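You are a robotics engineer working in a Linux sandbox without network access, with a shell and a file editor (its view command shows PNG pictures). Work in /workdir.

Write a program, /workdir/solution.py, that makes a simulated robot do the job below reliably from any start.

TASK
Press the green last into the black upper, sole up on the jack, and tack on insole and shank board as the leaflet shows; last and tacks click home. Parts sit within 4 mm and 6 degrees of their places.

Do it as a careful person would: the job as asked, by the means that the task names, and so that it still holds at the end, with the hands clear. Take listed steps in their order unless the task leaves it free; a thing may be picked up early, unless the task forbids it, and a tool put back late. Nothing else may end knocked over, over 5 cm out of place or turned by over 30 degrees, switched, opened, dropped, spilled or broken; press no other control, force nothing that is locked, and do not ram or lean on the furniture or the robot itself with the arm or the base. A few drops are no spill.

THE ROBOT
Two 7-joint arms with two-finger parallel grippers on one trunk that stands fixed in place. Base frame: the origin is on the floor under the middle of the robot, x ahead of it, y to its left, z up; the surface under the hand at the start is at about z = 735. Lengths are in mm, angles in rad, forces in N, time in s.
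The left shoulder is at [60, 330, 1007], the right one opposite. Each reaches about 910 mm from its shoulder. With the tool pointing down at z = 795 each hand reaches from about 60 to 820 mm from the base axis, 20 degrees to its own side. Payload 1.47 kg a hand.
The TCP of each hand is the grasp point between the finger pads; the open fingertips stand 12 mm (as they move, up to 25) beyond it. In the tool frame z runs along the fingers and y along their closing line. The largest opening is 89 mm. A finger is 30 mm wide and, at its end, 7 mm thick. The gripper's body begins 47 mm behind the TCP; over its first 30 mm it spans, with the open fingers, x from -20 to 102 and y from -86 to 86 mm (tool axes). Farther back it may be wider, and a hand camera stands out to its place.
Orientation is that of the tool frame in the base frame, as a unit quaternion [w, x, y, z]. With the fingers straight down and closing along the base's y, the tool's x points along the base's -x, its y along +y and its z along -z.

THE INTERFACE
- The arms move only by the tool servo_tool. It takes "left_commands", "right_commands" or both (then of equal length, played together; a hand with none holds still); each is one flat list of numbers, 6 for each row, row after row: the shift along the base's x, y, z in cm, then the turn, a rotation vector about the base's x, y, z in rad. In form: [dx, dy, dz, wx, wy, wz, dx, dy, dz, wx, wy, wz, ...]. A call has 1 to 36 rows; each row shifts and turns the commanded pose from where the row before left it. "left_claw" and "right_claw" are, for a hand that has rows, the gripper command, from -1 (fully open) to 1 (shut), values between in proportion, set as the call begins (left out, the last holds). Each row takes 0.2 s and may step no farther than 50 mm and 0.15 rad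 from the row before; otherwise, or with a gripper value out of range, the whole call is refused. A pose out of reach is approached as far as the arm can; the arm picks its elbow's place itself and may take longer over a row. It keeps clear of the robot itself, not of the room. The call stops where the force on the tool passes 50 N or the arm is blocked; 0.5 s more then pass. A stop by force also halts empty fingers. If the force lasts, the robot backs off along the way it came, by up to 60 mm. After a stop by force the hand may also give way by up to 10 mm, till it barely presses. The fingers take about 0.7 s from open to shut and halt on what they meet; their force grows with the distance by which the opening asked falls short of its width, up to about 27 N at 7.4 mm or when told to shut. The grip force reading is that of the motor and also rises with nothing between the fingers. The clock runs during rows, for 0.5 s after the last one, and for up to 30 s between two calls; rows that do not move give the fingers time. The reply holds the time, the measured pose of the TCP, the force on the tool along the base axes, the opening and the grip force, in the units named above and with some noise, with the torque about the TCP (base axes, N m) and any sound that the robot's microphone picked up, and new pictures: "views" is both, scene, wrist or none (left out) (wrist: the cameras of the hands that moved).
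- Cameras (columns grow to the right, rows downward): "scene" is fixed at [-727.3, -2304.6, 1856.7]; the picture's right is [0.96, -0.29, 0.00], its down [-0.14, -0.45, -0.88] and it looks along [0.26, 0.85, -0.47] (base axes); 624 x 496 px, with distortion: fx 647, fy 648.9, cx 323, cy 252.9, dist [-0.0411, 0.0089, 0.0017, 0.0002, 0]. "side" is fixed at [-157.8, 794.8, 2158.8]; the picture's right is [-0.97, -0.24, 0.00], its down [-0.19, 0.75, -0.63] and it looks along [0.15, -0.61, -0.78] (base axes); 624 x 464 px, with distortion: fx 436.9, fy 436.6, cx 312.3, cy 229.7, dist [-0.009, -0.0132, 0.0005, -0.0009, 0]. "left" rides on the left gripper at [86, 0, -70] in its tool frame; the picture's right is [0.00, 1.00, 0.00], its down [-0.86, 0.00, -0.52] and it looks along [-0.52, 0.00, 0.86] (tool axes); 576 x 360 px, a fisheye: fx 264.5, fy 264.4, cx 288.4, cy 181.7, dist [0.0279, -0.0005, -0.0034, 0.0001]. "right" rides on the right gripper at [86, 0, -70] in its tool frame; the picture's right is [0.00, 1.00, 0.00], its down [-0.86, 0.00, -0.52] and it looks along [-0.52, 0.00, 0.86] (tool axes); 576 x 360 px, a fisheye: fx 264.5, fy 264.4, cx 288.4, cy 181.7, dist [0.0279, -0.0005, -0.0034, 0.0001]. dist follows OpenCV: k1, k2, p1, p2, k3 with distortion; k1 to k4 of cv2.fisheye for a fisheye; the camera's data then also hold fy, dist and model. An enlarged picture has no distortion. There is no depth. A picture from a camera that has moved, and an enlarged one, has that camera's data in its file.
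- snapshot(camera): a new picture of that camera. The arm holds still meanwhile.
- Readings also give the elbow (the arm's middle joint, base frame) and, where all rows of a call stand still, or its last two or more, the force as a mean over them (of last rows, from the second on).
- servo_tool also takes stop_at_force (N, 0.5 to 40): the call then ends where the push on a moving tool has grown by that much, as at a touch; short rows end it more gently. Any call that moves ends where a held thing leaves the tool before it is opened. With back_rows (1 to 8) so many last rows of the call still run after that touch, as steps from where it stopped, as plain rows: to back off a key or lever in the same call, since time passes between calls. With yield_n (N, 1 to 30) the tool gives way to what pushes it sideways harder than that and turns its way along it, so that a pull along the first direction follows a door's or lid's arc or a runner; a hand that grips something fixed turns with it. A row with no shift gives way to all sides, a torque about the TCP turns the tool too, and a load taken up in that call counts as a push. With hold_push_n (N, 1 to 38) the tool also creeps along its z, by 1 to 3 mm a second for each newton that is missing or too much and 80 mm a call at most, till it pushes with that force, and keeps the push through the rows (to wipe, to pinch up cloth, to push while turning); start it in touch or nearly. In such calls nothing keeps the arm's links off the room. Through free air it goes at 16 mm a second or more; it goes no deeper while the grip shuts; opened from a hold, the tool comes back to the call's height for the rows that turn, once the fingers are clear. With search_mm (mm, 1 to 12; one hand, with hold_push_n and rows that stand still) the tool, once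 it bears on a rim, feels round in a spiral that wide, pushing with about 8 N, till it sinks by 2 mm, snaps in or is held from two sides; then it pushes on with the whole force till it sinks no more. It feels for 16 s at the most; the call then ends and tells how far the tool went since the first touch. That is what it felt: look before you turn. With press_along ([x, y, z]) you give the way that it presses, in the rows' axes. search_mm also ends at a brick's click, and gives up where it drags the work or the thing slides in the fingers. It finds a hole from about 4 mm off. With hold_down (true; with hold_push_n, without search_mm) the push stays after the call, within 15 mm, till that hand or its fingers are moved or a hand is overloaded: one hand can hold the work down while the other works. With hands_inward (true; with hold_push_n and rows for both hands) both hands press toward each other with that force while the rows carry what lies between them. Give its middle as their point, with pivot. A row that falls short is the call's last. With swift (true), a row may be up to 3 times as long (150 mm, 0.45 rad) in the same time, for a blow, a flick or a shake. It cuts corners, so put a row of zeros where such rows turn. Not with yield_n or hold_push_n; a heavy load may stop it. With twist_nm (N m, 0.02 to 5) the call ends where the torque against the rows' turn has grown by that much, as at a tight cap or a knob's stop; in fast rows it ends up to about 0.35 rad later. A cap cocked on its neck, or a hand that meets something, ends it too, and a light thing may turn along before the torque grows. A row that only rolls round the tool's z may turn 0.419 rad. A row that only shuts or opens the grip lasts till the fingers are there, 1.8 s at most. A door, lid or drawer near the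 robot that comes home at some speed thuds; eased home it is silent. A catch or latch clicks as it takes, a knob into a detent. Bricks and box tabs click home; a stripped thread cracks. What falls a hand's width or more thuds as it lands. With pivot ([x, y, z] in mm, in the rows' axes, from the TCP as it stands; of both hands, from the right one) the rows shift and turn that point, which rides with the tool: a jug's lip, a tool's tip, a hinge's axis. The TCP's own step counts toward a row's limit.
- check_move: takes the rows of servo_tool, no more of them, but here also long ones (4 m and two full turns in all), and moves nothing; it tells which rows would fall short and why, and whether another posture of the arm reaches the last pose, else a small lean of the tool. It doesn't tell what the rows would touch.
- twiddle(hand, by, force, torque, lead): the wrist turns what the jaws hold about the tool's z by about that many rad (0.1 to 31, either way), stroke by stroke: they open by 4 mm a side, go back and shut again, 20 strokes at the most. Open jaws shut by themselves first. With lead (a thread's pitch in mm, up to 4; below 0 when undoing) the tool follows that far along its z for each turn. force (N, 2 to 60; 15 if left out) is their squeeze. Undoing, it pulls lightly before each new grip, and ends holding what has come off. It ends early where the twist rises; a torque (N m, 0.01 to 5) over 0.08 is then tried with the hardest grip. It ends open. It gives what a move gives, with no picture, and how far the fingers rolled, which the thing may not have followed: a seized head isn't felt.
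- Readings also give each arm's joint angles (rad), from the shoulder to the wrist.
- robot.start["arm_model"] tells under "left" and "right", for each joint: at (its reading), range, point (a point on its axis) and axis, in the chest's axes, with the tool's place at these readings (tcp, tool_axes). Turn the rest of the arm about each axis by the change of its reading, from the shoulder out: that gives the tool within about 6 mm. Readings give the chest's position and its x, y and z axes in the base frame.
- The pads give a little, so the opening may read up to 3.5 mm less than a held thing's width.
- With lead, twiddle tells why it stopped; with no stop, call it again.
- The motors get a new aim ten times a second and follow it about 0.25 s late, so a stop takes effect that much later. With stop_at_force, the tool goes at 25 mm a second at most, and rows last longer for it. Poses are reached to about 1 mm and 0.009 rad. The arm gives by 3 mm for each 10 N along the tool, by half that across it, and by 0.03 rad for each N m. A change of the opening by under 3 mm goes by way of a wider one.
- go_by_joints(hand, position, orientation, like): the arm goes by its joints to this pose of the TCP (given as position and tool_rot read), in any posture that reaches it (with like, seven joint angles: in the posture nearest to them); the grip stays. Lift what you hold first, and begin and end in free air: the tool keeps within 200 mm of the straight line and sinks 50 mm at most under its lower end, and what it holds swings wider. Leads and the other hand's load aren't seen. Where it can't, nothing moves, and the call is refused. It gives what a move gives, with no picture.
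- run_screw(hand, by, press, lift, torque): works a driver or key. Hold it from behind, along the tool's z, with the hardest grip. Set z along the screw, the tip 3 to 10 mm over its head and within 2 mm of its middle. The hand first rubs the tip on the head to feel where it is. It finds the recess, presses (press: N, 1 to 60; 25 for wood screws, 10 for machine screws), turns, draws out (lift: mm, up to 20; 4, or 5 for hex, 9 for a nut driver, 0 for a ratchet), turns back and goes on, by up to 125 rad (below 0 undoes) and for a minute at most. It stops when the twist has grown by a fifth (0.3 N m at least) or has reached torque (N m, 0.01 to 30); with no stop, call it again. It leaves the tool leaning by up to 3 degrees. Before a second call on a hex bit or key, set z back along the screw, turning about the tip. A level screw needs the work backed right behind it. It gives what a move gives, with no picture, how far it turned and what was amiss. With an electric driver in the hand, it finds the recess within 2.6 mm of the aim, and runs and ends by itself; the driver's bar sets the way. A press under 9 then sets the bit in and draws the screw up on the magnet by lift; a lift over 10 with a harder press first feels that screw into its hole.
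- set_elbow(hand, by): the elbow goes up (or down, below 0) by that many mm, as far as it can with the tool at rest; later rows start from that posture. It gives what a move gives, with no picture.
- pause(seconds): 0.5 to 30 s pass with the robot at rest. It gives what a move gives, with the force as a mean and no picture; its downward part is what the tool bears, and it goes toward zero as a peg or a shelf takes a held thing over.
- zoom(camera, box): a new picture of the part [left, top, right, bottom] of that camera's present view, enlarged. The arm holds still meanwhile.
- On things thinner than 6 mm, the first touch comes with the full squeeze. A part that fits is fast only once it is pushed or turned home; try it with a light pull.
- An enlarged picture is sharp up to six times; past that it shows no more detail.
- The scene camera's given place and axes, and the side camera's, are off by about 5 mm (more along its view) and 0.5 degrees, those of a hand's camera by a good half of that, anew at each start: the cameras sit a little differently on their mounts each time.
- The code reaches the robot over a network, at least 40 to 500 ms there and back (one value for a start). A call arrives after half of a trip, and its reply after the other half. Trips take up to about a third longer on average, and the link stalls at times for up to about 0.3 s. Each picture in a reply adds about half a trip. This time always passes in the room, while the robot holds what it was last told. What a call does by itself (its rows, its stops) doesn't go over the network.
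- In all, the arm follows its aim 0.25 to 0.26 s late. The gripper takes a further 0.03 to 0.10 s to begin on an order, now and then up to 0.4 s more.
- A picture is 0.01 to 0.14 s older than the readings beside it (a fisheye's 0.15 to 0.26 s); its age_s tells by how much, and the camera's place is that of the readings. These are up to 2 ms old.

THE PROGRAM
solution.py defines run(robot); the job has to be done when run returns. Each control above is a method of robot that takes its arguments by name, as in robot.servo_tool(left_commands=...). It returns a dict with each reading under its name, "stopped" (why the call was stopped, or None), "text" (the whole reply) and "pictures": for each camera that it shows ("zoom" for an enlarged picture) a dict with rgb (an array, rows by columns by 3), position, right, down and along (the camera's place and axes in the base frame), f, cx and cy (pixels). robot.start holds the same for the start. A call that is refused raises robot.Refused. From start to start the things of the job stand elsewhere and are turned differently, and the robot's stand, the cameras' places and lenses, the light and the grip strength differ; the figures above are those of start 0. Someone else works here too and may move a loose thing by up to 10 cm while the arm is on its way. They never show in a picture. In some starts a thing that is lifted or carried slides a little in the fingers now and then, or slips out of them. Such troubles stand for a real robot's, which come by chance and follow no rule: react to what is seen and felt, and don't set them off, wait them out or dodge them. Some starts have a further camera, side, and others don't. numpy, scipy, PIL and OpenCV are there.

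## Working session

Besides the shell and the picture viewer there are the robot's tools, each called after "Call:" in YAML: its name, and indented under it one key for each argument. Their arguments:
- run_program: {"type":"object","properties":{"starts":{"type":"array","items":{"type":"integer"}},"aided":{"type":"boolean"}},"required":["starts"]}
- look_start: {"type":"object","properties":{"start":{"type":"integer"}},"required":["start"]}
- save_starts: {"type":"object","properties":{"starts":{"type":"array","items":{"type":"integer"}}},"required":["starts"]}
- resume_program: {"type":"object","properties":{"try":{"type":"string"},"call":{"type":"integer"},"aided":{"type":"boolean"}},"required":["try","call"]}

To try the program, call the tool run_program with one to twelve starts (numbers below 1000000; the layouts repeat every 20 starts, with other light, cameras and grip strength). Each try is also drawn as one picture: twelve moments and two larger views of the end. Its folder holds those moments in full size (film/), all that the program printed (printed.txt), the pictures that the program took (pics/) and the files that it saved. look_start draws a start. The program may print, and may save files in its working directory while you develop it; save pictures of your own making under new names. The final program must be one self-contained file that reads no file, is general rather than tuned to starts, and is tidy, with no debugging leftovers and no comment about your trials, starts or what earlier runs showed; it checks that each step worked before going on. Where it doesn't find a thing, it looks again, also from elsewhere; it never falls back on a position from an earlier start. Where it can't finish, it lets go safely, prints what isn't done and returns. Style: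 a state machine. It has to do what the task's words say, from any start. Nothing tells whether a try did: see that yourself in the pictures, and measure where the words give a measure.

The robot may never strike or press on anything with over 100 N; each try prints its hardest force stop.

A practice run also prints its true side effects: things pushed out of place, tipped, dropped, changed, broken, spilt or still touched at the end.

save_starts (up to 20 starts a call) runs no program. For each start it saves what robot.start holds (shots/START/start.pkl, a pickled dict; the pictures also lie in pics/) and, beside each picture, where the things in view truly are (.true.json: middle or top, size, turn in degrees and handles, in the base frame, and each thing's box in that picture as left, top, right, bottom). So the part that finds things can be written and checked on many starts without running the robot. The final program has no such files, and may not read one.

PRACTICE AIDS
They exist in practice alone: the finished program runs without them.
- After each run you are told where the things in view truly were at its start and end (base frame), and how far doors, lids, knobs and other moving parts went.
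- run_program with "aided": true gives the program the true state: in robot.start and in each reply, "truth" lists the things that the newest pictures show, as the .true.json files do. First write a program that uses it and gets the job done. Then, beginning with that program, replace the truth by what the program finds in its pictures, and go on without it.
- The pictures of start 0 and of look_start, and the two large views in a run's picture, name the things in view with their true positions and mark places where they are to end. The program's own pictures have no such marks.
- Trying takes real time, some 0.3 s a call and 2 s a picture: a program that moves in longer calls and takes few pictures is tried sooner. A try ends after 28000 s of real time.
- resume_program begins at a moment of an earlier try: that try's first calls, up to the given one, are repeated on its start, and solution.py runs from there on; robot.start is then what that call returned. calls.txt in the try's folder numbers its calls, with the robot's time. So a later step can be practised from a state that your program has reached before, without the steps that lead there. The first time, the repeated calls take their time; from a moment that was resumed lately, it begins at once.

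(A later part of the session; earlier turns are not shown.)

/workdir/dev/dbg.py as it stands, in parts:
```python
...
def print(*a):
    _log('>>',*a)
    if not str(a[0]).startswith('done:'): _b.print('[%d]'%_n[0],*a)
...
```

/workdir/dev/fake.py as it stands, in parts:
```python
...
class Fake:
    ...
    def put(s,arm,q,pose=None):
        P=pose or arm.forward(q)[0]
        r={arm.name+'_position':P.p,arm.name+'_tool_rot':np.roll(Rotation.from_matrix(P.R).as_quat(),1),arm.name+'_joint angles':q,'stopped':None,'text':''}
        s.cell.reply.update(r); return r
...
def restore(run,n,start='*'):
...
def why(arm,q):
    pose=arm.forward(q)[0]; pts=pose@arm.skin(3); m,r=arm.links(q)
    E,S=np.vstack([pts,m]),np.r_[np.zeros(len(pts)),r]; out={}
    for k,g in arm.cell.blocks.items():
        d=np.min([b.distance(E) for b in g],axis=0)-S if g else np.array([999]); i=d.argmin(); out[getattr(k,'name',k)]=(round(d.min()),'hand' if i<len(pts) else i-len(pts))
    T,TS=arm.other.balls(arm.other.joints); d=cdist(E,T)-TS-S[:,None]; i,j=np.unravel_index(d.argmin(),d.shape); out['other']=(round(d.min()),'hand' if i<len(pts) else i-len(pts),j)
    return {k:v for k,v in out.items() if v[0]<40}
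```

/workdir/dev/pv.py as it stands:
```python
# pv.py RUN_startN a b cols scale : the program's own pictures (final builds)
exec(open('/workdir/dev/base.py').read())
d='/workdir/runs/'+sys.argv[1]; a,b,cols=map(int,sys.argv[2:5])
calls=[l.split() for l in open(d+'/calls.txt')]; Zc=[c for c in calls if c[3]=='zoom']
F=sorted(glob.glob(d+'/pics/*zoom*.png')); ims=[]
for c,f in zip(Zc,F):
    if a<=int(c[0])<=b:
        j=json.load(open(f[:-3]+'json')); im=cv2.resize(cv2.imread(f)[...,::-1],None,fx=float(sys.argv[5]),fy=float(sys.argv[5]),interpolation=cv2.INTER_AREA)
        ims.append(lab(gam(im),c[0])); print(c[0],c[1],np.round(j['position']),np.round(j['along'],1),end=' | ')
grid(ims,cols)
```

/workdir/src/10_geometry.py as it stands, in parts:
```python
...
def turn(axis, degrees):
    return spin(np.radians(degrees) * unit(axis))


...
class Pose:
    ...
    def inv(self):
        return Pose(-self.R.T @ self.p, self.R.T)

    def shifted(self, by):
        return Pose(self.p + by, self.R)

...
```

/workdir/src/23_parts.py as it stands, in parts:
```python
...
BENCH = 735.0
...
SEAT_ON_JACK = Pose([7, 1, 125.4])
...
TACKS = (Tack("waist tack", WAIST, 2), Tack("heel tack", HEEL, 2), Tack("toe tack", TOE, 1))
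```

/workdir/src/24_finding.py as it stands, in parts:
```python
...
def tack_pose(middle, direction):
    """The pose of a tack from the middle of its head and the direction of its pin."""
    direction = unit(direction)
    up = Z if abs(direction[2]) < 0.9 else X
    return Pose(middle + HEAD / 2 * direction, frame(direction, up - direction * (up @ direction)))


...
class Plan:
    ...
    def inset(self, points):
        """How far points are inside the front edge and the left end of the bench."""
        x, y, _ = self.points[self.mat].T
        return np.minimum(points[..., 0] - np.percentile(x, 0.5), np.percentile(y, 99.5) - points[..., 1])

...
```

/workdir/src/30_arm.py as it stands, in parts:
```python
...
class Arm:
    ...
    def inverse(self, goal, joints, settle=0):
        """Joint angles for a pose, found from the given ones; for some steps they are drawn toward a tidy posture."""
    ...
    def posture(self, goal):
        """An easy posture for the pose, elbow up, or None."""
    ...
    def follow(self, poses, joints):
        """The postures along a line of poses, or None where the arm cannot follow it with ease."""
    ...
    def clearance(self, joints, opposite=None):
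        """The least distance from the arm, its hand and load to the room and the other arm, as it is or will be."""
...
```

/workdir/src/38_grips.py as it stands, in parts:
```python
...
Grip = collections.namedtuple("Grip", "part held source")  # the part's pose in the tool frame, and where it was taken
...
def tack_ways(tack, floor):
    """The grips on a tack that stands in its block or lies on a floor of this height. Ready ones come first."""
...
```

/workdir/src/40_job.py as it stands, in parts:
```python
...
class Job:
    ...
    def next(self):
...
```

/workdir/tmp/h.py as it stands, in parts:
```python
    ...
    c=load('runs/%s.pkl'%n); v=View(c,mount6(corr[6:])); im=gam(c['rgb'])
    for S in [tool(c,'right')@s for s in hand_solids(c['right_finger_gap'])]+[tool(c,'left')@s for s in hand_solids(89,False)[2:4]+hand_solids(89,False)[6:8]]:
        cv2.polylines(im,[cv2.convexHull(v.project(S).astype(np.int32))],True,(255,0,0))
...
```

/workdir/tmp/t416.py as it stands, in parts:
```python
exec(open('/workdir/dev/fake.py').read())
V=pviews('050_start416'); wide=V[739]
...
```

Call:
run_program:
  starts: [430,431,432,433,434,435,436,437,438,439,440,441]

```text
start 430: the program ran to its end; ended at 871 s after 536 calls; force stops 0; side effects: none; picture: runs/052_start430/film.png
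truly, at the start (base frame, mm): moulded upper middle [408.0, 244.0, 773.0], turned -2.0 degrees; punched insole middle [450.0, -30.0, 750.0], turned 0.0 degrees; shank board middle [395.0, -120.0, 750.0], turned 0.0 degrees; tack-holed last middle [455.0, 375.0, 777.0], turned -2.0 degrees; insole tack middle [296.0, 135.0, 741.0], turned -169.0 degrees; insole tack middle [317.0, -192.0, 741.0], turned -42.0 degrees; insole tack middle [634.0, -109.0, 741.0], turned 73.0 degrees; tack block middle [430.0, -200.0, 746.0], turned -90.0 degrees; insole rest middle [450.0, -65.0, 742.0], turned -90.0 degrees; cork filler middle [485.0, -288.0, 751.0], turned 0.0 degrees; steel shank strip middle [360.0, -288.0, 750.0], turned 0.0 degrees; ribbed heel tip middle [398.0, -375.0, 753.0], turned -90.0 degrees; tan lift middle [474.0, -375.0, 752.0], turned 0.0 degrees; lasting leaflet middle [762.0, 174.0, 868.0], turned -95.0 degrees; dark lift middle [552.0, -375.0, 752.0], turned 0.0 degrees; chestnut lift middle [320.0, -375.0, 752.0], turned 0.0 degrees
truly, at the end (base frame, mm): moulded upper middle [459.0, 106.0, 820.0], turned 1.0 degrees; punched insole middle [459.0, 106.0, 861.0], turned 1.0 degrees; shank board middle [409.0, 105.0, 864.0], turned 1.0 degrees; tack-holed last middle [459.0, 106.0, 817.0], turned 1.0 degrees; insole tack middle [460.0, 106.0, 866.0], turned 8.0 degrees; insole tack middle [535.0, 107.0, 863.0], turned 100.0 degrees; insole tack middle [365.0, 105.0, 866.0], turned -177.0 degrees; ribbed heel tip middle [398.0, -375.0, 753.0], turned -90.0 degrees; chestnut lift middle [320.0, -375.0, 752.0], turned 0.0 degrees; steel shank strip middle [360.0, -288.0, 750.0], turned 0.0 degrees; tan lift middle [474.0, -375.0, 752.0],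 turned 0.0 degrees; soling parts board middle [435.0, -390.0, 742.0], turned -90.0 degrees; left-foot leather outsole middle [435.0, -480.0, 751.0], turned 0.0 degrees; cork filler middle [485.0, -288.0, 751.0], turned 0.0 degrees; dark lift middle [552.0, -375.0, 752.0], turned 0.0 degrees; tack block middle [445.0, -201.0, 746.0], turned -90.0 degrees
done: clearing of the jack
done: upper
done: last
done: insole
done: shank board
done: waist tack
done: heel tack
PICK_TACK: the right arm did not get where it should (stopped in row 1 (right hand): the held thing left the tool; the commanded pose is now the measured one)
done: toe tack
4 of 4 clicks heard, 3 tacks seen in their places

start 431: the program ran to its end; ended at 746 s after 460 calls; force stops 0; side effects: none; picture: runs/052_start431/film.png
truly, at the start (base frame, mm): moulded upper middle [543.0, 143.0, 773.0], turned -2.0 degrees; punched insole middle [540.0, -126.0, 750.0], turned -2.0 degrees; shank board middle [482.0, -213.0, 750.0], turned -2.0 degrees; tack-holed last middle [531.0, 266.0, 777.0], turned -4.0 degrees; insole tack middle [433.0, -294.0, 741.0], turned 95.0 degrees; insole tack middle [625.0, -277.0, 741.0], turned -166.0 degrees; insole tack middle [653.0, -284.0, 741.0], turned 52.0 degrees; steel shank strip middle [460.0, -388.0, 750.0], turned 0.0 degrees; chestnut lift middle [420.0, -475.0, 752.0], turned 0.0 degrees; ribbed heel tip middle [498.0, -475.0, 753.0], turned -90.0 degrees; tack block middle [530.0, -300.0, 746.0], turned -90.0 degrees; cork filler middle [585.0, -388.0, 751.0], turned 0.0 degrees; tan lift middle [574.0, -475.0, 752.0], turned 0.0 degrees; soling parts board middle [535.0, -490.0, 742.0], turned -90.0 degrees; left-foot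 leather outsole middle [535.0, -580.0, 751.0], turned 0.0 degrees; insole rest middle [539.0, -160.0, 742.0], turned -92.0 degrees
truly, at the end (base frame, mm): moulded upper middle [559.0, 5.0, 820.0], turned 0.0 degrees; punched insole middle [561.0, 5.0, 861.0], turned 0.0 degrees; shank board middle [511.0, 5.0, 864.0], turned 0.0 degrees; tack-holed last middle [559.0, 5.0, 817.0], turned 0.0 degrees; insole tack middle [561.0, 5.0, 866.0], turned 170.0 degrees; insole tack middle [466.0, 6.0, 866.0], turned 135.0 degrees; insole tack middle [636.0, 5.0, 863.0], turned -174.0 degrees; steel shank strip middle [460.0, -388.0, 750.0], turned 0.0 degrees; chestnut lift middle [420.0, -475.0, 752.0], turned 0.0 degrees; ribbed heel tip middle [498.0, -475.0, 753.0], turned -90.0 degrees; tack block middle [530.0, -300.0, 746.0], turned -90.0 degrees; cork filler middle [585.0, -388.0, 751.0], turned 0.0 degrees; soling parts board middle [535.0, -490.0, 742.0], turned -90.0 degrees; tan lift middle [574.0, -475.0, 752.0], turned 0.0 degrees; left-foot leather outsole middle [535.0, -580.0, 751.0], turned 0.0 degrees; insole rest middle [539.0, -160.0, 742.0], turned -92.0 degrees
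done: clearing of the jack
done: upper
done: last
done: insole
done: shank board
done: waist tack
done: heel tack
done: toe tack
4 of 4 clicks heard, 3 tacks seen in their places

start 432: the program ran to its end; ended at 873 s after 409 calls; force stops 0; side effects: none; picture: runs/052_start432/film.png
truly, at the start (base frame, mm): moulded upper middle [421.0, 197.0, 773.0], turned 0.0 degrees; punched insole middle [421.0, -92.0, 750.0], turned 0.0 degrees; shank board middle [366.0, -182.0, 750.0], turned 0.0 degrees; tack-holed last middle [356.0, 317.0, 777.0], turned -4.0 degrees; insole tack middle [236.0, -183.0, 741.0], turned -135.0 degrees; insole tack middle [254.0, -250.0, 741.0], turned 10.0 degrees; insole tack middle [500.0, -252.0, 741.0], turned -166.0 degrees; cork filler middle [435.0, -338.0, 751.0], turned 0.0 degrees; tack block middle [380.0, -250.0, 746.0], turned -90.0 degrees; steel shank strip middle [310.0, -338.0, 750.0], turned 0.0 degrees; tan lift middle [424.0, -425.0, 752.0], turned 0.0 degrees; ribbed heel tip middle [348.0, -425.0, 753.0], turned -90.0 degrees; dark lift middle [502.0, -425.0, 752.0], turned 0.0 degrees; insole rest middle [421.0, -127.0, 742.0], turned -90.0 degrees; soling parts board middle [385.0, -440.0, 742.0], turned -90.0 degrees; chestnut lift middle [270.0, -425.0, 752.0], turned 0.0 degrees
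truly, at the end (base frame, mm): moulded upper middle [409.0, 56.0, 820.0], turned 1.0 degrees; punched insole middle [410.0, 56.0, 861.0], turned 1.0 degrees; shank board middle [360.0, 56.0, 864.0], turned 1.0 degrees; tack-holed last middle [409.0, 56.0, 817.0], turned 1.0 degrees; insole tack middle [236.0, -183.0, 741.0], turned -135.0 degrees; insole tack middle [251.0, -234.0, 741.0], turned 10.0 degrees; insole tack middle [410.0, 56.0, 866.0], turned -178.0 degrees; ribbed heel tip middle [348.0, -425.0, 753.0], turned -90.0 degrees; steel shank strip middle [310.0, -338.0, 750.0], turned 0.0 degrees; tan lift middle [424.0, -425.0, 752.0], turned 0.0 degrees; cork filler middle [435.0, -338.0, 751.0], turned 0.0 degrees; chestnut lift middle [270.0, -425.0, 752.0], turned 0.0 degrees; soling parts board middle [385.0, -440.0, 742.0], turned -90.0 degrees; tack block middle [380.0, -250.0, 746.0], turned -90.0 degrees; dark lift middle [502.0, -425.0, 752.0], turned 0.0 degrees; left-foot leather outsole middle [385.0, -530.0, 751.0], turned 0.0 degrees
done: clearing of the jack
done: upper
done: last
PICK_SHEET: the right arm did not get where it should (stopped in row 1 (right hand): the held thing left the tool; the commanded pose is now the measured one)
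done: insole
done: shank board
done: waist tack
PICK_TACK: the left arm did not get where it should (None)
MOVE_TACK: the left arm did not get where it should (None)
MOVE_TACK: the left arm did not get where it should (None)
MOVE_TACK: the left arm did not get where it should (None)
MOVE_TACK: the left arm did not get where it should (None)
MOVE_TACK: the left arm did not get where it should (None)
MOVE_TACK: the left arm did not get where it should (None)
MOVE_TACK: the left arm did not get where it should (None)
MOVE_TACK: the left arm did not get where it should (None)
MOVE_TACK: the left arm did not get where it should (None)
MOVE_TACK: the left arm did not get where it should (None)
not done: heel tack, toe tack

start 433: the program ran to its end; ended at 1023 s after 578 calls; force stops 0; side effects: none; picture: runs/052_start433/film.png
truly, at the start (base frame, mm): moulded upper middle [413.0, 282.0, 773.0], turned 1.0 degrees; punched insole middle [409.0, 21.0, 750.0], turned 4.0 degrees; shank board middle [361.0, -72.0, 750.0], turned 4.0 degrees; tack-holed last middle [359.0, 407.0, 777.0], turned -2.0 degrees; insole tack middle [229.0, -108.0, 741.0], turned 99.0 degrees; insole tack middle [379.0, -142.0, 757.0], turned 91.0 degrees; insole tack middle [598.0, -73.0, 741.0], turned -168.0 degrees; cork filler middle [435.0, -238.0, 751.0], turned 0.0 degrees; tack block middle [379.0, -142.0, 746.0], turned -89.0 degrees; lasting leaflet middle [679.0, 214.0, 868.0], turned -86.0 degrees; steel shank strip middle [310.0, -238.0, 750.0], turned 0.0 degrees; tan lift middle [424.0, -325.0, 752.0], turned 0.0 degrees; insole rest middle [412.0, -13.0, 742.0], turned -86.0 degrees; dark lift middle [502.0, -325.0, 752.0], turned 0.0 degrees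; ribbed heel tip middle [348.0, -325.0, 753.0], turned -90.0 degrees; soling parts board middle [385.0, -340.0, 742.0], turned -90.0 degrees
truly, at the end (base frame, mm): moulded upper middle [409.0, 155.0, 820.0], turned 0.0 degrees; punched insole middle [410.0, 155.0, 861.0], turned 0.0 degrees; shank board middle [361.0, 156.0, 864.0], turned 0.0 degrees; tack-holed last middle [409.0, 155.0, 817.0], turned 0.0 degrees; insole tack middle [485.0, 155.0, 863.0], turned 62.0 degrees; insole tack middle [315.0, 155.0, 866.0], turned 79.0 degrees; insole tack middle [410.0, 155.0, 866.0], turned -178.0 degrees; ribbed heel tip middle [348.0, -325.0, 753.0], turned -90.0 degrees; left-foot leather outsole middle [385.0, -430.0, 751.0], turned 0.0 degrees; tan lift middle [424.0, -325.0, 752.0], turned 0.0 degrees; chestnut lift middle [270.0, -325.0, 752.0], turned 0.0 degrees; soling parts board middle [385.0, -340.0, 742.0], turned -90.0 degrees; steel shank strip middle [310.0, -238.0, 750.0], turned 0.0 degrees; dark lift middle [502.0, -325.0, 752.0], turned 0.0 degrees; cork filler middle [435.0, -238.0, 751.0], turned 0.0 degrees; star nut middle [575.0, -445.0, 744.0], turned 90.0 degrees
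done: clearing of the jack
done: upper
TURN_SHOE: the left arm was stopped on its way (stopped in row 1 (left hand): the held thing left the tool; the commanded pose is now the measured one)
done: last
done: insole
done: shank board
done: waist tack
done: heel tack
DRIVE_TACK: the right arm was stopped on its way (stopped in row 30 (right hand): the held thing left the tool; the commanded pose is now the measured one)
DRIVE_TACK: the right arm was stopped on its way (stopped (right hand): the held thing left the tool; the commanded pose is now the measured one)
done: toe tack
4 of 4 clicks heard, 3 tacks seen in their places

start 434: the program ran to its end; ended at 748 s after 480 calls; force stops 0; side effects: none; picture: runs/052_start434/film.png
truly, at the start (base frame, mm): moulded upper middle [444.0, 141.0, 773.0], turned 2.0 degrees; punched insole middle [407.0, -115.0, 750.0], turned 0.0 degrees; shank board middle [351.0, -205.0, 750.0], turned 0.0 degrees; tack-holed last middle [486.0, 262.0, 777.0], turned 1.0 degrees; insole tack middle [352.0, -287.0, 741.0], turned 23.0 degrees; insole tack middle [441.0, -303.0, 757.0], turned 96.0 degrees; insole tack middle [602.0, -183.0, 741.0], turned -35.0 degrees; cork filler middle [485.0, -388.0, 751.0], turned 0.0 degrees; tan lift middle [474.0, -475.0, 752.0], turned 0.0 degrees; ribbed heel tip middle [398.0, -475.0, 753.0], turned -90.0 degrees; steel shank strip middle [360.0, -388.0, 750.0], turned 0.0 degrees; tack block middle [441.0, -303.0, 746.0], turned -84.0 degrees; dark lift middle [552.0, -475.0, 752.0], turned 0.0 degrees; soling parts board middle [435.0, -490.0, 742.0], turned -90.0 degrees; chestnut lift middle [320.0, -475.0, 752.0], turned 0.0 degrees; left-foot leather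 outsole middle [435.0, -580.0, 751.0], turned 0.0 degrees
truly, at the end (base frame, mm): moulded upper middle [459.0, 6.0, 820.0], turned 1.0 degrees; punched insole middle [460.0, 6.0, 861.0], turned 1.0 degrees; shank board middle [410.0, 5.0, 864.0], turned 1.0 degrees; tack-holed last middle [459.0, 6.0, 817.0], turned 1.0 degrees; insole tack middle [460.0, 6.0, 866.0], turned -170.0 degrees; insole tack middle [365.0, 4.0, 866.0], turned 77.0 degrees; insole tack middle [535.0, 7.0, 863.0], turned -178.0 degrees; steel shank strip middle [360.0, -388.0, 750.0], turned 0.0 degrees; ribbed heel tip middle [398.0, -475.0, 753.0], turned -90.0 degrees; chestnut lift middle [320.0, -475.0, 752.0], turned 0.0 degrees; cork filler middle [485.0, -388.0, 751.0], turned 0.0 degrees; tack block middle [441.0, -303.0, 746.0], turned -84.0 degrees; tan lift middle [474.0, -475.0, 752.0], turned 0.0 degrees; soling parts board middle [435.0, -490.0, 742.0], turned -90.0 degrees; left-foot leather outsole middle [435.0, -580.0, 751.0], turned 0.0 degrees; dark lift middle [552.0, -475.0, 752.0], turned 0.0 degrees
done: clearing of the jack
PICK_SHOE: the upper has been moved
done: upper
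done: last
done: insole
done: shank board
done: waist tack
done: heel tack
done: toe tack
4 of 4 clicks heard, 3 tacks seen in their places

start 435: the program ran to its end; ended at 837 s after 443 calls; force stops 0; side effects: none; picture: runs/052_start435/film.png
truly, at the start (base frame, mm): moulded upper middle [523.0, 190.0, 773.0], turned 4.0 degrees; punched insole middle [450.0, -80.0, 750.0], turned 0.0 degrees; shank board middle [395.0, -170.0, 750.0], turned 0.0 degrees; tack-holed last middle [454.0, 316.0, 777.0], turned -2.0 degrees; insole tack middle [312.0, 15.0, 747.0], turned -101.0 degrees; insole tack middle [318.0, -227.0, 741.0], turned 94.0 degrees; insole tack middle [634.0, -212.0, 741.0], turned 85.0 degrees; tack block middle [430.0, -250.0, 746.0], turned -90.0 degrees; steel shank strip middle [360.0, -338.0, 750.0], turned 0.0 degrees; cork filler middle [485.0, -338.0, 751.0], turned 0.0 degrees; insole rest middle [450.0, -115.0, 742.0], turned -90.0 degrees; ribbed heel tip middle [398.0, -425.0, 753.0], turned -90.0 degrees; chestnut lift middle [320.0, -425.0, 752.0], turned 0.0 degrees; tan lift middle [474.0, -425.0, 752.0], turned 0.0 degrees; soling parts board middle [435.0, -440.0, 742.0], turned -90.0 degrees; dark lift middle [552.0, -425.0, 752.0], turned 0.0 degrees
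truly, at the end (base frame, mm): moulded upper middle [459.0, 56.0, 820.0], turned 1.0 degrees; punched insole middle [460.0, 57.0, 861.0], turned 1.0 degrees; shank board middle [410.0, 56.0, 864.0], turned 1.0 degrees; tack-holed last middle [459.0, 56.0, 817.0], turned 1.0 degrees; insole tack middle [460.0, 56.0, 866.0], turned 11.0 degrees; insole tack middle [535.0, 58.0, 863.0], turned 179.0 degrees; insole tack middle [365.0, 55.0, 866.0], turned 179.0 degrees; steel shank strip middle [360.0, -338.0, 750.0], turned 0.0 degrees; ribbed heel tip middle [398.0, -425.0, 753.0], turned -90.0 degrees; chestnut lift middle [320.0, -425.0, 752.0], turned 0.0 degrees; tan lift middle [474.0, -425.0, 752.0], turned 0.0 degrees; soling parts board middle [435.0, -440.0, 742.0], turned -90.0 degrees; cork filler middle [485.0, -338.0, 751.0], turned 0.0 degrees; tack block middle [430.0, -250.0, 746.0], turned -90.0 degrees; left-foot leather outsole middle [435.0, -530.0, 751.0], turned 0.0 degrees; dark lift middle [552.0, -425.0, 752.0], turned 0.0 degrees
done: clearing of the jack
done: upper
done: last
done: insole
done: shank board
done: waist tack
done: heel tack
done: toe tack
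4 of 4 clicks heard, 3 tacks seen in their places

start 436: the program ran to its end; ended at 766 s after 468 calls; force stops 0; side effects: none; picture: runs/052_start436/film.png
truly, at the start (base frame, mm): moulded upper middle [424.0, 250.0, 773.0], turned 1.0 degrees; punched insole middle [393.0, -25.0, 750.0], turned 0.0 degrees; shank board middle [339.0, -115.0, 750.0], turned 0.0 degrees; tack-holed last middle [386.0, 362.0, 777.0], turned 1.0 degrees; insole tack middle [337.0, -187.0, 741.0], turned 91.0 degrees; insole tack middle [385.0, -213.0, 757.0], turned 91.0 degrees; insole tack middle [514.0, -200.0, 741.0], turned -70.0 degrees; lasting leaflet middle [680.0, 23.0, 868.0], turned -92.0 degrees; tack block middle [385.0, -213.0, 746.0], turned -89.0 degrees; steel shank strip middle [310.0, -288.0, 750.0], turned 0.0 degrees; insole rest middle [393.0, -60.0, 742.0], turned -90.0 degrees; cork filler middle [435.0, -288.0, 751.0], turned 0.0 degrees; ribbed heel tip middle [348.0, -375.0, 753.0], turned -90.0 degrees; tan lift middle [424.0, -375.0, 752.0], turned 0.0 degrees; chestnut lift middle [270.0, -375.0, 752.0], turned 0.0 degrees; soling parts board middle [385.0, -390.0, 742.0], turned -90.0 degrees
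truly, at the end (base frame, mm): moulded upper middle [409.0, 105.0, 820.0], turned 0.0 degrees; punched insole middle [410.0, 104.0, 861.0], turned -1.0 degrees; shank board middle [360.0, 105.0, 864.0], turned -1.0 degrees; tack-holed last middle [409.0, 105.0, 817.0], turned 0.0 degrees; insole tack middle [315.0, 105.0, 866.0], turned -172.0 degrees; insole tack middle [410.0, 105.0, 866.0], turned 71.0 degrees; insole tack middle [485.0, 104.0, 863.0], turned 1.0 degrees; ribbed heel tip middle [348.0, -375.0, 753.0], turned -90.0 degrees; tan lift middle [424.0, -375.0, 752.0], turned 0.0 degrees; chestnut lift middle [270.0, -375.0, 752.0], turned 0.0 degrees; soling parts board middle [385.0, -390.0, 742.0], turned -90.0 degrees; left-foot leather outsole middle [385.0, -480.0, 751.0], turned 0.0 degrees; steel shank strip middle [310.0, -288.0, 750.0], turned 0.0 degrees; cork filler middle [435.0, -288.0, 751.0], turned 0.0 degrees; dark lift middle [502.0, -375.0, 752.0], turned 0.0 degrees; tack block middle [385.0, -214.0, 746.0], turned -89.0 degrees
done: clearing of the jack
PICK_SHOE: the upper has been moved
done: upper
done: last
done: insole
done: shank board
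done: waist tack
done: heel tack
done: toe tack
4 of 4 clicks heard, 3 tacks seen in their places

start 437: the program ran to its end; ended at 704 s after 454 calls; force stops 0; side effects: none; picture: runs/052_start437/film.png
truly, at the start (base frame, mm): moulded upper middle [347.0, 342.0, 773.0], turned 0.0 degrees; punched insole middle [421.0, 61.0, 750.0], turned 0.0 degrees; shank board middle [367.0, -29.0, 750.0], turned 0.0 degrees; tack-holed last middle [380.0, 472.0, 777.0], turned 0.0 degrees; insole tack middle [241.0, -77.0, 741.0], turned 65.0 degrees; insole tack middle [375.0, -93.0, 757.0], turned 90.0 degrees; insole tack middle [481.0, -103.0, 741.0], turned -162.0 degrees; cork filler middle [435.0, -188.0, 751.0], turned 0.0 degrees; tack block middle [375.0, -93.0, 746.0], turned -90.0 degrees; tan lift middle [424.0, -275.0, 752.0], turned 0.0 degrees; steel shank strip middle [310.0, -188.0, 750.0], turned 0.0 degrees; dark lift middle [502.0, -275.0, 752.0], turned 0.0 degrees; ribbed heel tip middle [348.0, -275.0, 753.0], turned -90.0 degrees; soling parts board middle [385.0, -290.0, 742.0], turned -90.0 degrees; insole rest middle [421.0, 26.0, 742.0], turned -90.0 degrees; chestnut lift middle [270.0, -275.0, 752.0], turned 0.0 degrees
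truly, at the end (base frame, mm): moulded upper middle [409.0, 206.0, 820.0], turned 1.0 degrees; punched insole middle [411.0, 206.0, 861.0], turned 1.0 degrees; shank board middle [361.0, 205.0, 864.0], turned 1.0 degrees; tack-holed last middle [409.0, 206.0, 817.0], turned 1.0 degrees; insole tack middle [485.0, 207.0, 863.0], turned -180.0 degrees; insole tack middle [315.0, 205.0, 866.0], turned 72.0 degrees; insole tack middle [410.0, 206.0, 866.0], turned -179.0 degrees; left-foot leather outsole middle [385.0, -380.0, 751.0], turned 0.0 degrees; ribbed heel tip middle [348.0, -275.0, 753.0], turned -90.0 degrees; tan lift middle [424.0, -275.0, 752.0], turned 0.0 degrees; soling parts board middle [385.0, -290.0, 742.0], turned -90.0 degrees; chestnut lift middle [270.0, -275.0, 752.0], turned 0.0 degrees; dark lift middle [502.0, -275.0, 752.0], turned 0.0 degrees; steel shank strip middle [310.0, -188.0, 750.0], turned 0.0 degrees; cork filler middle [435.0, -188.0, 751.0], turned 0.0 degrees; star nut middle [575.0, -395.0, 744.0], turned 90.0 degrees
done: clearing of the jack
done: upper
done: last
done: insole
done: shank board
done: waist tack
done: heel tack
done: toe tack
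4 of 4 clicks heard, 3 tacks seen in their places

start 438: the program ran to its end; ended at 846 s after 451 calls; force stops 0; side effects: none; picture: runs/052_start438/film.png
truly, at the start (base frame, mm): moulded upper middle [554.0, 188.0, 773.0], turned -1.0 degrees; punched insole middle [558.0, -63.0, 750.0], turned 0.0 degrees; shank board middle [503.0, -153.0, 750.0], turned 0.0 degrees; tack-holed last middle [573.0, 313.0, 777.0], turned 1.0 degrees; insole tack middle [415.0, -255.0, 741.0], turned 150.0 degrees; insole tack middle [591.0, -283.0, 741.0], turned 136.0 degrees; insole tack middle [648.0, -216.0, 741.0], turned 128.0 degrees; steel shank strip middle [460.0, -338.0, 750.0], turned 0.0 degrees; tack block middle [531.0, -253.0, 746.0], turned -90.0 degrees; insole rest middle [558.0, -98.0, 742.0], turned -90.0 degrees; chestnut lift middle [420.0, -425.0, 752.0], turned 0.0 degrees; cork filler middle [585.0, -338.0, 751.0], turned 0.0 degrees; ribbed heel tip middle [498.0, -425.0, 753.0], turned -90.0 degrees; tan lift middle [574.0, -425.0, 752.0], turned 0.0 degrees; soling parts board middle [535.0, -440.0, 742.0], turned -90.0 degrees
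truly, at the end (base frame, mm): moulded upper middle [559.0, 56.0, 820.0], turned 1.0 degrees; punched insole middle [560.0, 56.0, 861.0], turned 1.0 degrees; shank board middle [510.0, 56.0, 864.0], turned 1.0 degrees; tack-holed last middle [559.0, 56.0, 817.0], turned 1.0 degrees; insole tack middle [560.0, 56.0, 866.0], turned -178.0 degrees; insole tack middle [635.0, 57.0, 863.0], turned -154.0 degrees; insole tack middle [465.0, 55.0, 866.0], turned 179.0 degrees; chestnut lift middle [420.0, -425.0, 752.0], turned 0.0 degrees; steel shank strip middle [460.0, -338.0, 750.0], turned 0.0 degrees; ribbed heel tip middle [498.0, -425.0, 753.0], turned -90.0 degrees; soling parts board middle [535.0, -440.0, 742.0], turned -90.0 degrees; tan lift middle [574.0, -425.0, 752.0], turned 0.0 degrees; tack block middle [531.0, -251.0, 746.0], turned -87.0 degrees; cork filler middle [585.0, -338.0, 751.0], turned 0.0 degrees; left-foot leather outsole middle [535.0, -529.0, 751.0], turned 0.0 degrees; dark lift middle [652.0, -425.0, 752.0], turned 0.0 degrees
done: clearing of the jack
done: upper
done: last
done: insole
done: shank board
done: waist tack
done: heel tack
done: toe tack
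4 of 4 clicks heard, 3 tacks seen in their places

start 439: the program ran to its end; ended at 796 s after 489 calls; force stops 0; side effects: none; picture: runs/052_start439/film.png
truly, at the start (base frame, mm): moulded upper middle [404.0, 241.0, 773.0], turned 3.0 degrees; punched insole middle [400.0, -30.0, 750.0], turned 0.0 degrees; shank board middle [345.0, -120.0, 750.0], turned 0.0 degrees; tack-holed last middle [364.0, 371.0, 777.0], turned -4.0 degrees; insole tack middle [284.0, 57.0, 753.0], turned 158.0 degrees; insole tack middle [342.0, -229.0, 741.0], turned 4.0 degrees; insole tack middle [597.0, -130.0, 741.0], turned -102.0 degrees; tack block middle [343.0, -192.0, 746.0], turned -89.0 degrees; cork filler middle [435.0, -288.0, 751.0], turned 0.0 degrees; insole rest middle [400.0, -65.0, 742.0], turned -90.0 degrees; steel shank strip middle [310.0, -288.0, 750.0], turned 0.0 degrees; tan lift middle [424.0, -375.0, 752.0], turned 0.0 degrees; dark lift middle [502.0, -375.0, 752.0], turned 0.0 degrees; ribbed heel tip middle [348.0, -375.0, 753.0], turned -90.0 degrees; soling parts board middle [385.0, -390.0, 742.0], turned -90.0 degrees; chestnut lift middle [270.0, -375.0, 752.0], turned 0.0 degrees
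truly, at the end (base frame, mm): moulded upper middle [409.0, 105.0, 820.0], turned 0.0 degrees; punched insole middle [411.0, 106.0, 861.0], turned 0.0 degrees; shank board middle [361.0, 105.0, 864.0], turned 0.0 degrees; tack-holed last middle [409.0, 105.0, 817.0], turned 0.0 degrees; insole tack middle [410.0, 105.0, 866.0], turned -134.0 degrees; insole tack middle [315.0, 105.0, 866.0], turned -162.0 degrees; insole tack middle [485.0, 105.0, 863.0], turned 102.0 degrees; ribbed heel tip middle [348.0, -375.0, 753.0], turned -90.0 degrees; tan lift middle [424.0, -375.0, 752.0], turned 0.0 degrees; chestnut lift middle [270.0, -375.0, 752.0], turned 0.0 degrees; soling parts board middle [385.0, -390.0, 742.0], turned -90.0 degrees; left-foot leather outsole middle [385.0, -480.0, 751.0], turned 0.0 degrees; steel shank strip middle [310.0, -288.0, 750.0], turned 0.0 degrees; cork filler middle [435.0, -288.0, 751.0], turned 0.0 degrees; dark lift middle [502.0, -375.0, 752.0], turned 0.0 degrees; tack block middle [343.0, -192.0, 746.0], turned -89.0 degrees
done: clearing of the jack
done: upper
done: last
done: insole
done: shank board
done: waist tack
PICK_TACK: the tack has been moved
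done: heel tack
done: toe tack
4 of 4 clicks heard, 3 tacks seen in their places

start 440: the program ran to its end; ended at 823 s after 538 calls; force stops 0; side effects: none; picture: runs/052_start440/film.png
truly, at the start (base frame, mm): moulded upper middle [683.0, 230.0, 773.0], turned 2.0 degrees; punched insole middle [619.0, -32.0, 750.0], turned -1.0 degrees; shank board middle [563.0, -120.0, 750.0], turned -1.0 degrees; tack-holed last middle [660.0, 357.0, 777.0], turned 0.0 degrees; insole tack middle [499.0, 73.0, 741.0], turned 143.0 degrees; insole tack middle [505.0, -193.0, 741.0], turned -67.0 degrees; insole tack middle [748.0, -184.0, 741.0], turned 106.0 degrees; steel shank strip middle [560.0, -288.0, 750.0], turned 0.0 degrees; insole rest middle [618.0, -66.0, 742.0], turned -91.0 degrees; tack block middle [630.0, -200.0, 746.0], turned -90.0 degrees
truly, at the end (base frame, mm): moulded upper middle [659.0, 106.0, 820.0], turned 0.0 degrees; punched insole middle [661.0, 105.0, 861.0], turned 1.0 degrees; shank board middle [611.0, 105.0, 864.0], turned 1.0 degrees; tack-holed last middle [659.0, 106.0, 817.0], turned 1.0 degrees; insole tack middle [566.0, 105.0, 866.0], turned -8.0 degrees; insole tack middle [736.0, 107.0, 863.0], turned 1.0 degrees; insole tack middle [661.0, 106.0, 866.0], turned -172.0 degrees; chestnut lift middle [520.0, -375.0, 752.0], turned 0.0 degrees; steel shank strip middle [560.0, -288.0, 750.0], turned 0.0 degrees; ribbed heel tip middle [598.0, -375.0, 753.0], turned -90.0 degrees; soling parts board middle [635.0, -390.0, 742.0], turned -90.0 degrees; left-foot leather outsole middle [635.0, -479.0, 751.0], turned 0.0 degrees; tan lift middle [674.0, -375.0, 752.0], turned 0.0 degrees
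done: clearing of the jack
done: upper
done: last
done: insole
PICK_SHEET: the left arm did not get where it should (stopped in row 7 (left hand): the held thing left the tool; the commanded pose is now the measured one)
PICK_SHEET: the left arm did not get where it should (stopped in row 1 (left hand): the held thing left the tool; the commanded pose is now the measured one)
done: shank board
done: waist tack
done: heel tack
done: toe tack
4 of 4 clicks heard, 3 tacks seen in their places

start 441: the program ran to its end; ended at 718 s after 470 calls; force stops 0; side effects: none; picture: runs/052_start441/film.png
truly, at the start (base frame, mm): moulded upper middle [517.0, 186.0, 773.0], turned -1.0 degrees; punched insole middle [534.0, -76.0, 750.0], turned 0.0 degrees; shank board middle [479.0, -165.0, 750.0], turned 0.0 degrees; tack-holed last middle [523.0, 304.0, 777.0], turned 1.0 degrees; insole tack middle [478.0, -221.0, 741.0], turned 97.0 degrees; insole tack middle [536.0, -217.0, 741.0], turned 73.0 degrees; insole tack middle [664.0, -244.0, 741.0], turned 124.0 degrees; steel shank strip middle [460.0, -338.0, 750.0], turned 0.0 degrees; chestnut lift middle [420.0, -425.0, 752.0], turned 0.0 degrees; tack block middle [530.0, -250.0, 746.0], turned -90.0 degrees; ribbed heel tip middle [498.0, -425.0, 753.0], turned -90.0 degrees; cork filler middle [585.0, -338.0, 751.0], turned 0.0 degrees; insole rest middle [534.0, -110.0, 742.0], turned -90.0 degrees; soling parts board middle [535.0, -440.0, 742.0], turned -90.0 degrees; tan lift middle [574.0, -425.0, 752.0], turned 0.0 degrees; left-foot leather outsole middle [535.0, -529.0, 751.0], turned 0.0 degrees
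truly, at the end (base frame, mm): moulded upper middle [560.0, 56.0, 820.0], turned 1.0 degrees; punched insole middle [560.0, 56.0, 861.0], turned 1.0 degrees; shank board middle [511.0, 56.0, 864.0], turned 1.0 degrees; tack-holed last middle [560.0, 56.0, 817.0], turned 1.0 degrees; insole tack middle [561.0, 56.0, 866.0], turned 149.0 degrees; insole tack middle [636.0, 57.0, 863.0], turned -174.0 degrees; insole tack middle [466.0, 55.0, 866.0], turned -180.0 degrees; chestnut lift middle [420.0, -425.0, 752.0], turned 0.0 degrees; steel shank strip middle [460.0, -338.0, 750.0], turned 0.0 degrees; ribbed heel tip middle [498.0, -425.0, 753.0], turned -90.0 degrees; soling parts board middle [535.0, -440.0, 742.0], turned -90.0 degrees; tan lift middle [574.0, -425.0, 752.0], turned 0.0 degrees; tack block middle [530.0, -250.0, 746.0], turned -90.0 degrees; cork filler middle [585.0, -338.0, 751.0], turned 0.0 degrees; left-foot leather outsole middle [535.0, -529.0, 751.0], turned 0.0 degrees; dark lift middle [652.0, -425.0, 752.0], turned 0.0 degrees
done: clearing of the jack
done: upper
done: last
done: insole
done: shank board
done: waist tack
done: heel tack
done: toe tack
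4 of 4 clicks heard, 3 tacks seen in their places
```

```bash
cd /workdir; ls runs/052_start432; tail -n 52 runs/052_start432/calls.txt | awk '{printf "%s %s %s | ",$1,$2,$4}'; echo; python dev/pv.py 052_start432 350 409 5 0.5; echo; sed -n 58,118p src/30_arm.py; grep -h "take left" runs/0[34]*_start{12,32,52,72,92,112,212,312,332}/log.txt 2>/dev/null | grep " -[12][0-9][0-9]" | tail -8; python - <<'E'
import cv2,glob,numpy as np
F=sorted(glob.glob('/workdir/runs/052_start432/film/*')); print([f.split('/')[-1] for f in F])
a=cv2.imread('/workdir/tmp/m.png'); b=cv2.imread('/workdir/runs/052_start432/film.png'); b=cv2.resize(b,(a.shape[1],int(b.shape[0]*a.shape[1]/b.shape[1])))
cv2.imwrite('/workdir/tmp/m.png',np.vstack([a,b]))
E
```

```text
calls.txt
film
film.png
pics
printed.txt
solution.py
358 730.2 servo_tool | 359 734.0 servo_tool | 360 736.0 servo_tool | 361 737.9 servo_tool | 362 742.6 go_by_joints | 363 744.0 pause | 364 744.4 zoom | 365 745.2 zoom | 366 752.5 go_by_joints | 367 753.9 pause | 368 754.4 zoom | 369 761.0 go_by_joints | 370 762.5 servo_tool | 371 765.2 go_by_joints | 372 766.8 servo_tool | 373 768.0 servo_tool | 374 769.1 servo_tool | 375 770.5 pause | 376 770.9 zoom | 377 774.6 servo_tool | 378 775.7 servo_tool | 379 777.1 servo_tool | 380 778.4 servo_tool | 381 780.7 servo_tool | 382 783.1 servo_tool | 383 784.6 servo_tool | 384 785.8 servo_tool | 385 791.4 servo_tool | 386 792.5 servo_tool | 387 798.5 servo_tool | 388 799.6 servo_tool | 389 806.2 servo_tool | 390 807.3 servo_tool | 391 813.0 servo_tool | 392 814.1 servo_tool | 393 820.0 servo_tool | 394 821.1 servo_tool | 395 827.2 servo_tool | 396 828.4 servo_tool | 397 833.8 servo_tool | 398 835.0 servo_tool | 399 840.3 servo_tool | 400 841.6 servo_tool | 401 847.0 servo_tool | 402 848.4 servo_tool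 | 403 854.2 servo_tool | 404 856.5 go_by_joints | 405 864.1 servo_tool | 406 866.0 servo_tool | 407 867.8 servo_tool | 408 870.2 servo_tool | 409 872.9 go_by_joints | 
364 744.4 [ 257. -258.  974.] [-0. -0. -1.] | 365 745.2 [ 257. -258.  974.] [-0. -0. -1.] | 368 754.4 [ 174. -341.  942.] [ 0.4  0.4 -0.9] | 376 770.9 [ 273. -353.  857.] [-0.1  0.5 -0.9] | 
            R = R @ turns[i]
            t = pivots[i] - R @ self.pivots[i]
        return Pose(R @ self.tool.p + t, R @ self.tool.R), pivots, axes

    def inverse(self, goal, joints, settle=0):
        """Joint angles for a pose, found from the given ones; for some steps they are drawn toward a tidy posture."""
        for step in range(settle + 20):
            pose, pivots, axes = self.forward(joints)
            miss = np.r_[(goal.p - pose.p) / 300, rotvec(goal.R @ pose.R.T)]
            if step >= settle and np.abs(miss).max() < 2e-3:
                return joints
            J = np.vstack([np.cross(axes, pose.p - pivots).T / 300, axes.T])
            inverse = J.T @ np.linalg.inv(J @ J.T + 1e-3 * np.eye(6))
            move = inverse @ miss
            if step < settle:
                pull = (self.REST - joints) * [0.3, 0.1, 0.5, 0, 0.15, 0.1, 0.1]
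                move += pull - inverse @ J @ pull
            joints = np.clip(joints + move * min(1, 0.5 / np.abs(move).max()), self.low + 0.05, self.high - 0.05)
        return None

    def ease(self, joints):
        """How far (rad) a posture is from the joints' stops, a straight arm and a straight wrist."""
        return min((joints - self.low).min(), (self.high - joints).min(), joints[3] - 0.3, joints[5] - 0.15)

    def posture(self, goal):
        """An easy posture for the pose, elbow up, or None."""
        out = goal.p - 200 * goal.R[:, 2] - self.pivots[0]
        sign = self.axes[0][2]
        swing = np.arctan2(out[1], out[0])
        level = turn(Z, -np.degrees(swing)) @ goal.R
        for roll in (0.0, 1.0):
            seed = self.REST + [sign * swing, 0, 0, 0.5, roll * sign * np.sign(level[1, 2]) * 1.4, 0, 0]
            tool = self.forward(seed)[0]
            about = rotvec(goal.R @ tool.R.T) @ self.forward(seed)[2][6]
            seed[6] = np.clip(about, -2.8, 2.8)
            joints = self.inverse(goal, seed, settle=14)
            if joints is not None and self.ease(joints) > 0.12:
                return joints
        return None

    def follow(self, poses, joints):
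        """The postures along a line of poses, or None where the arm cannot follow it with ease."""
        path = []
        for pose in poses:
            joints = self.inverse(pose, joints)
            if joints is None or self.ease(joints) < 0.04:
                return None
            path.append(joints)
        return path

    # -- clearance

    def links(self, joints):
        """Balls (middles, radii) that stand for the arm from the shoulder to the gripper's body."""
        pose, pivots, _ = self.forward(joints)
        spine = [pivots[1], pivots[3], pivots[4], pivots[6], pose.p - 125 * pose.R[:, 2]]
        middles = np.concatenate([np.linspace(a, b, n) for a, b, n in zip(spine, spine[1:], (5, 8, 3, 2))])
        return middles, np.r_[np.full(5, 70), np.linspace(70, 55, 8), np.full(3, 52), 48, 45]

    def clearance(self, joints, opposite=None):
        """The least distance from the arm, its hand and load to the room and the other arm, as it is or will be."""
   [429] take left [ 257.  -268.6  760.2] gap 12.4 asked 0.0
   [467] take left [ 223.5 -170.1  761.4] gap 12.2 asked 0.0
['00_0s.png', '01_28s.png', '02_77s.png', '03_104s.png', '04_155s.png', '05_196s.png', '06_280s.png', '07_355s.png', '08_488s.png', '09_607s.png', '10_798s.png', '11_873s.png']
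```

View /workdir/tmp/m.png

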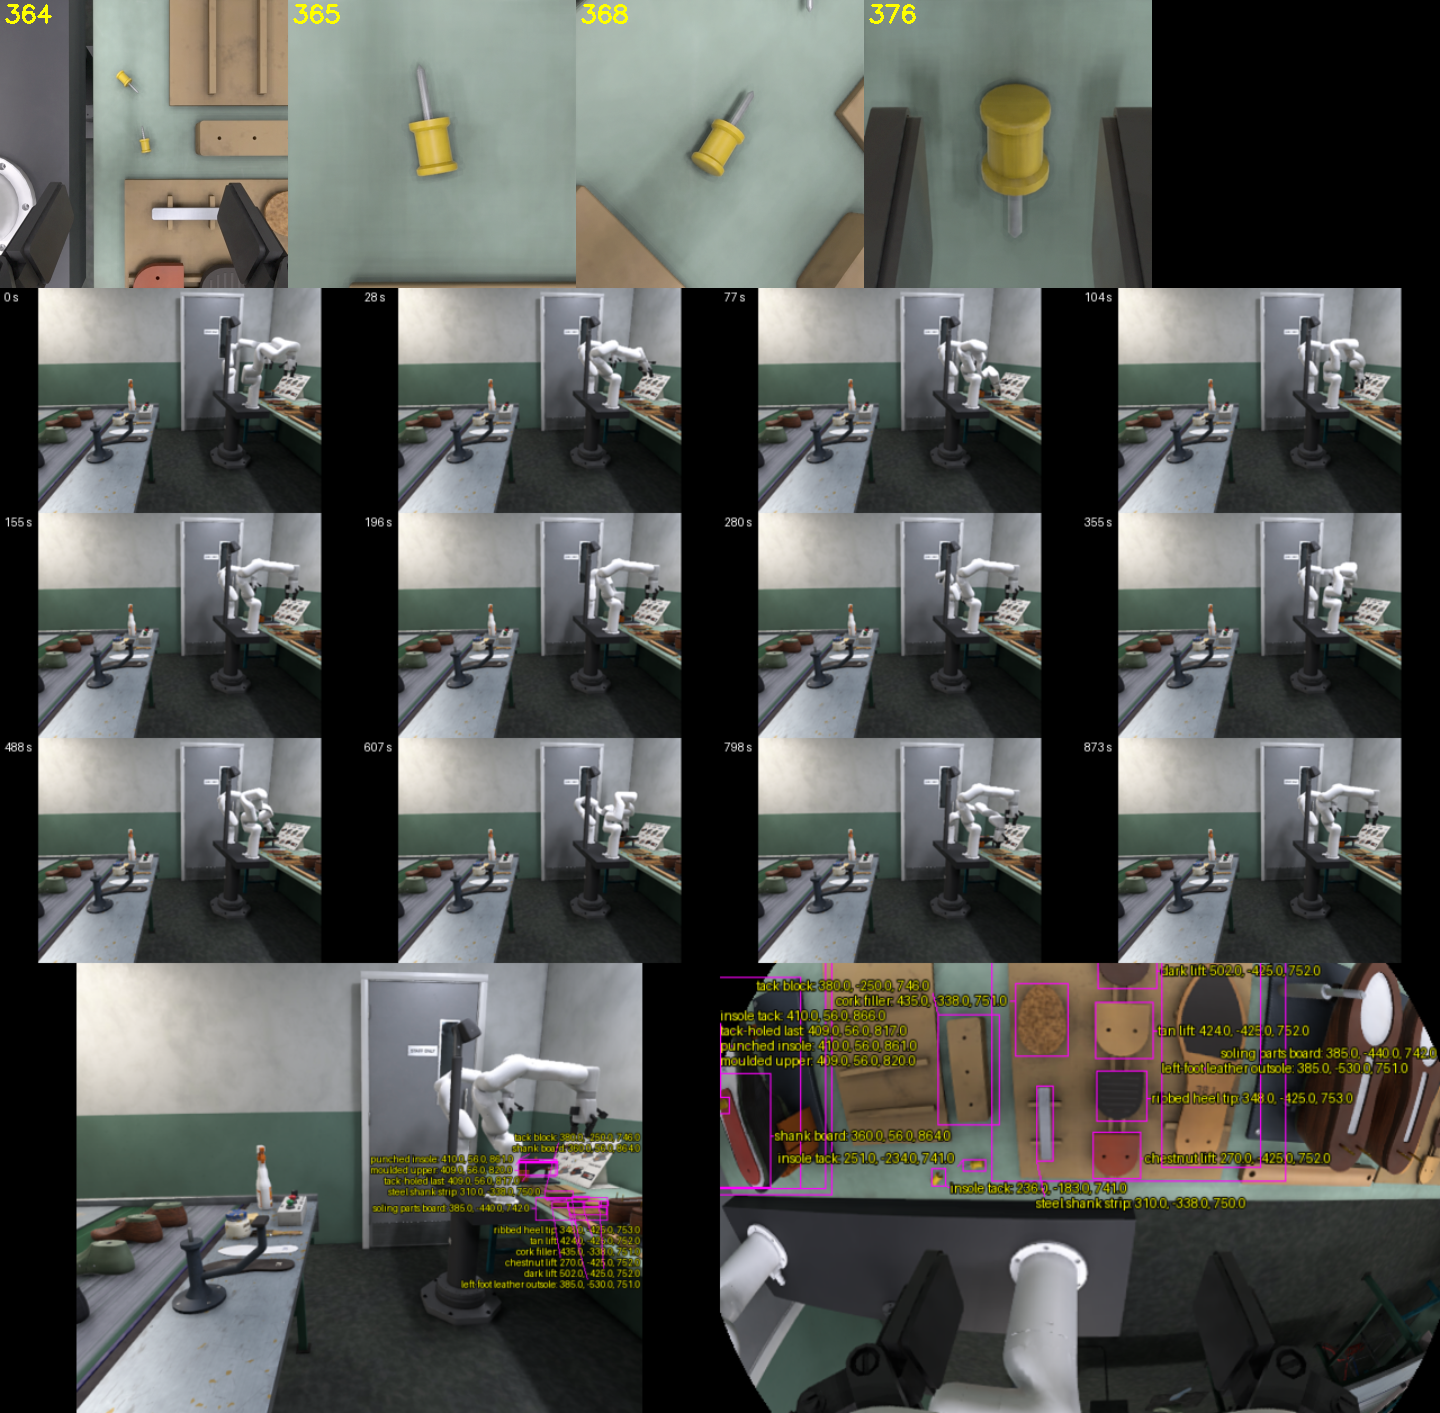

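```bash
cd /workdir && cat > tmp/t432.py <<'E'
exec(open('/workdir/dev/fake.py').read())
n=int(sorted(glob.glob('/workdir/runs/051_start12/s*.bin'))[-1][-8:-4])
def setup():
    j=restore(51,n,12); a=j.left; rb=j.cell.robot; rb.put(j.right,j.right.posture(j.right.home),j.right.home); j.cell.reply['right_finger_gap']=89; j.cell.reply['left_finger_gap']=12
    tack=tack_pose(np.array([255.5,-258,741]),turn(Z,100)@X); tool=next(tack_ways(tack,BENCH)).tool
    rb.put(a,a.follow([tool],a.posture(tool.shifted(70*Z)))[0],tool); a.grip=Grip(TACKS[1],tool.inv@tack,tack); a.asked=0; j.todo=list(TACKS[1:]); j.seat=j.jack@SEAT_ON_JACK
    return j,a,tool
j,a,tool=setup(); print(tool.p,j.plan.inset(tool.p))
for dx,dy in ((0,0),(40,0),(90,0),(90,60)):
    print(dx,dy,[(z,round(a.clearance(a.inverse(tool.shifted([dx,dy,z]),a.joints)))) for z in (47,70,90,105,120,137)])
print(why(a,a.inverse(tool.shifted([90,0,137]),a.joints)))
E
python tmp/t432.py; grep -n "arm.rise(90)" src/40_job.py
```

```text
[ 257.13 -267.26  760.72] -34.867707129930864
0 0 [(47, 22), (70, 45), (90, 59), (105, 49), (120, 42), (137, 35)]
40 0 [(47, 22), (70, 45), (90, 34), (105, 27), (120, 20), (137, 17)]
90 0 [(47, 22), (70, 34), (90, 18), (105, 8), (120, 0), (137, -5)]
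90 60 [(47, 22), (70, 45), (90, 65), (105, 62), (120, 54), (137, 47)]
{'other': (-5, np.int64(15), np.int64(74))}
717:        arm.rise(90)
```

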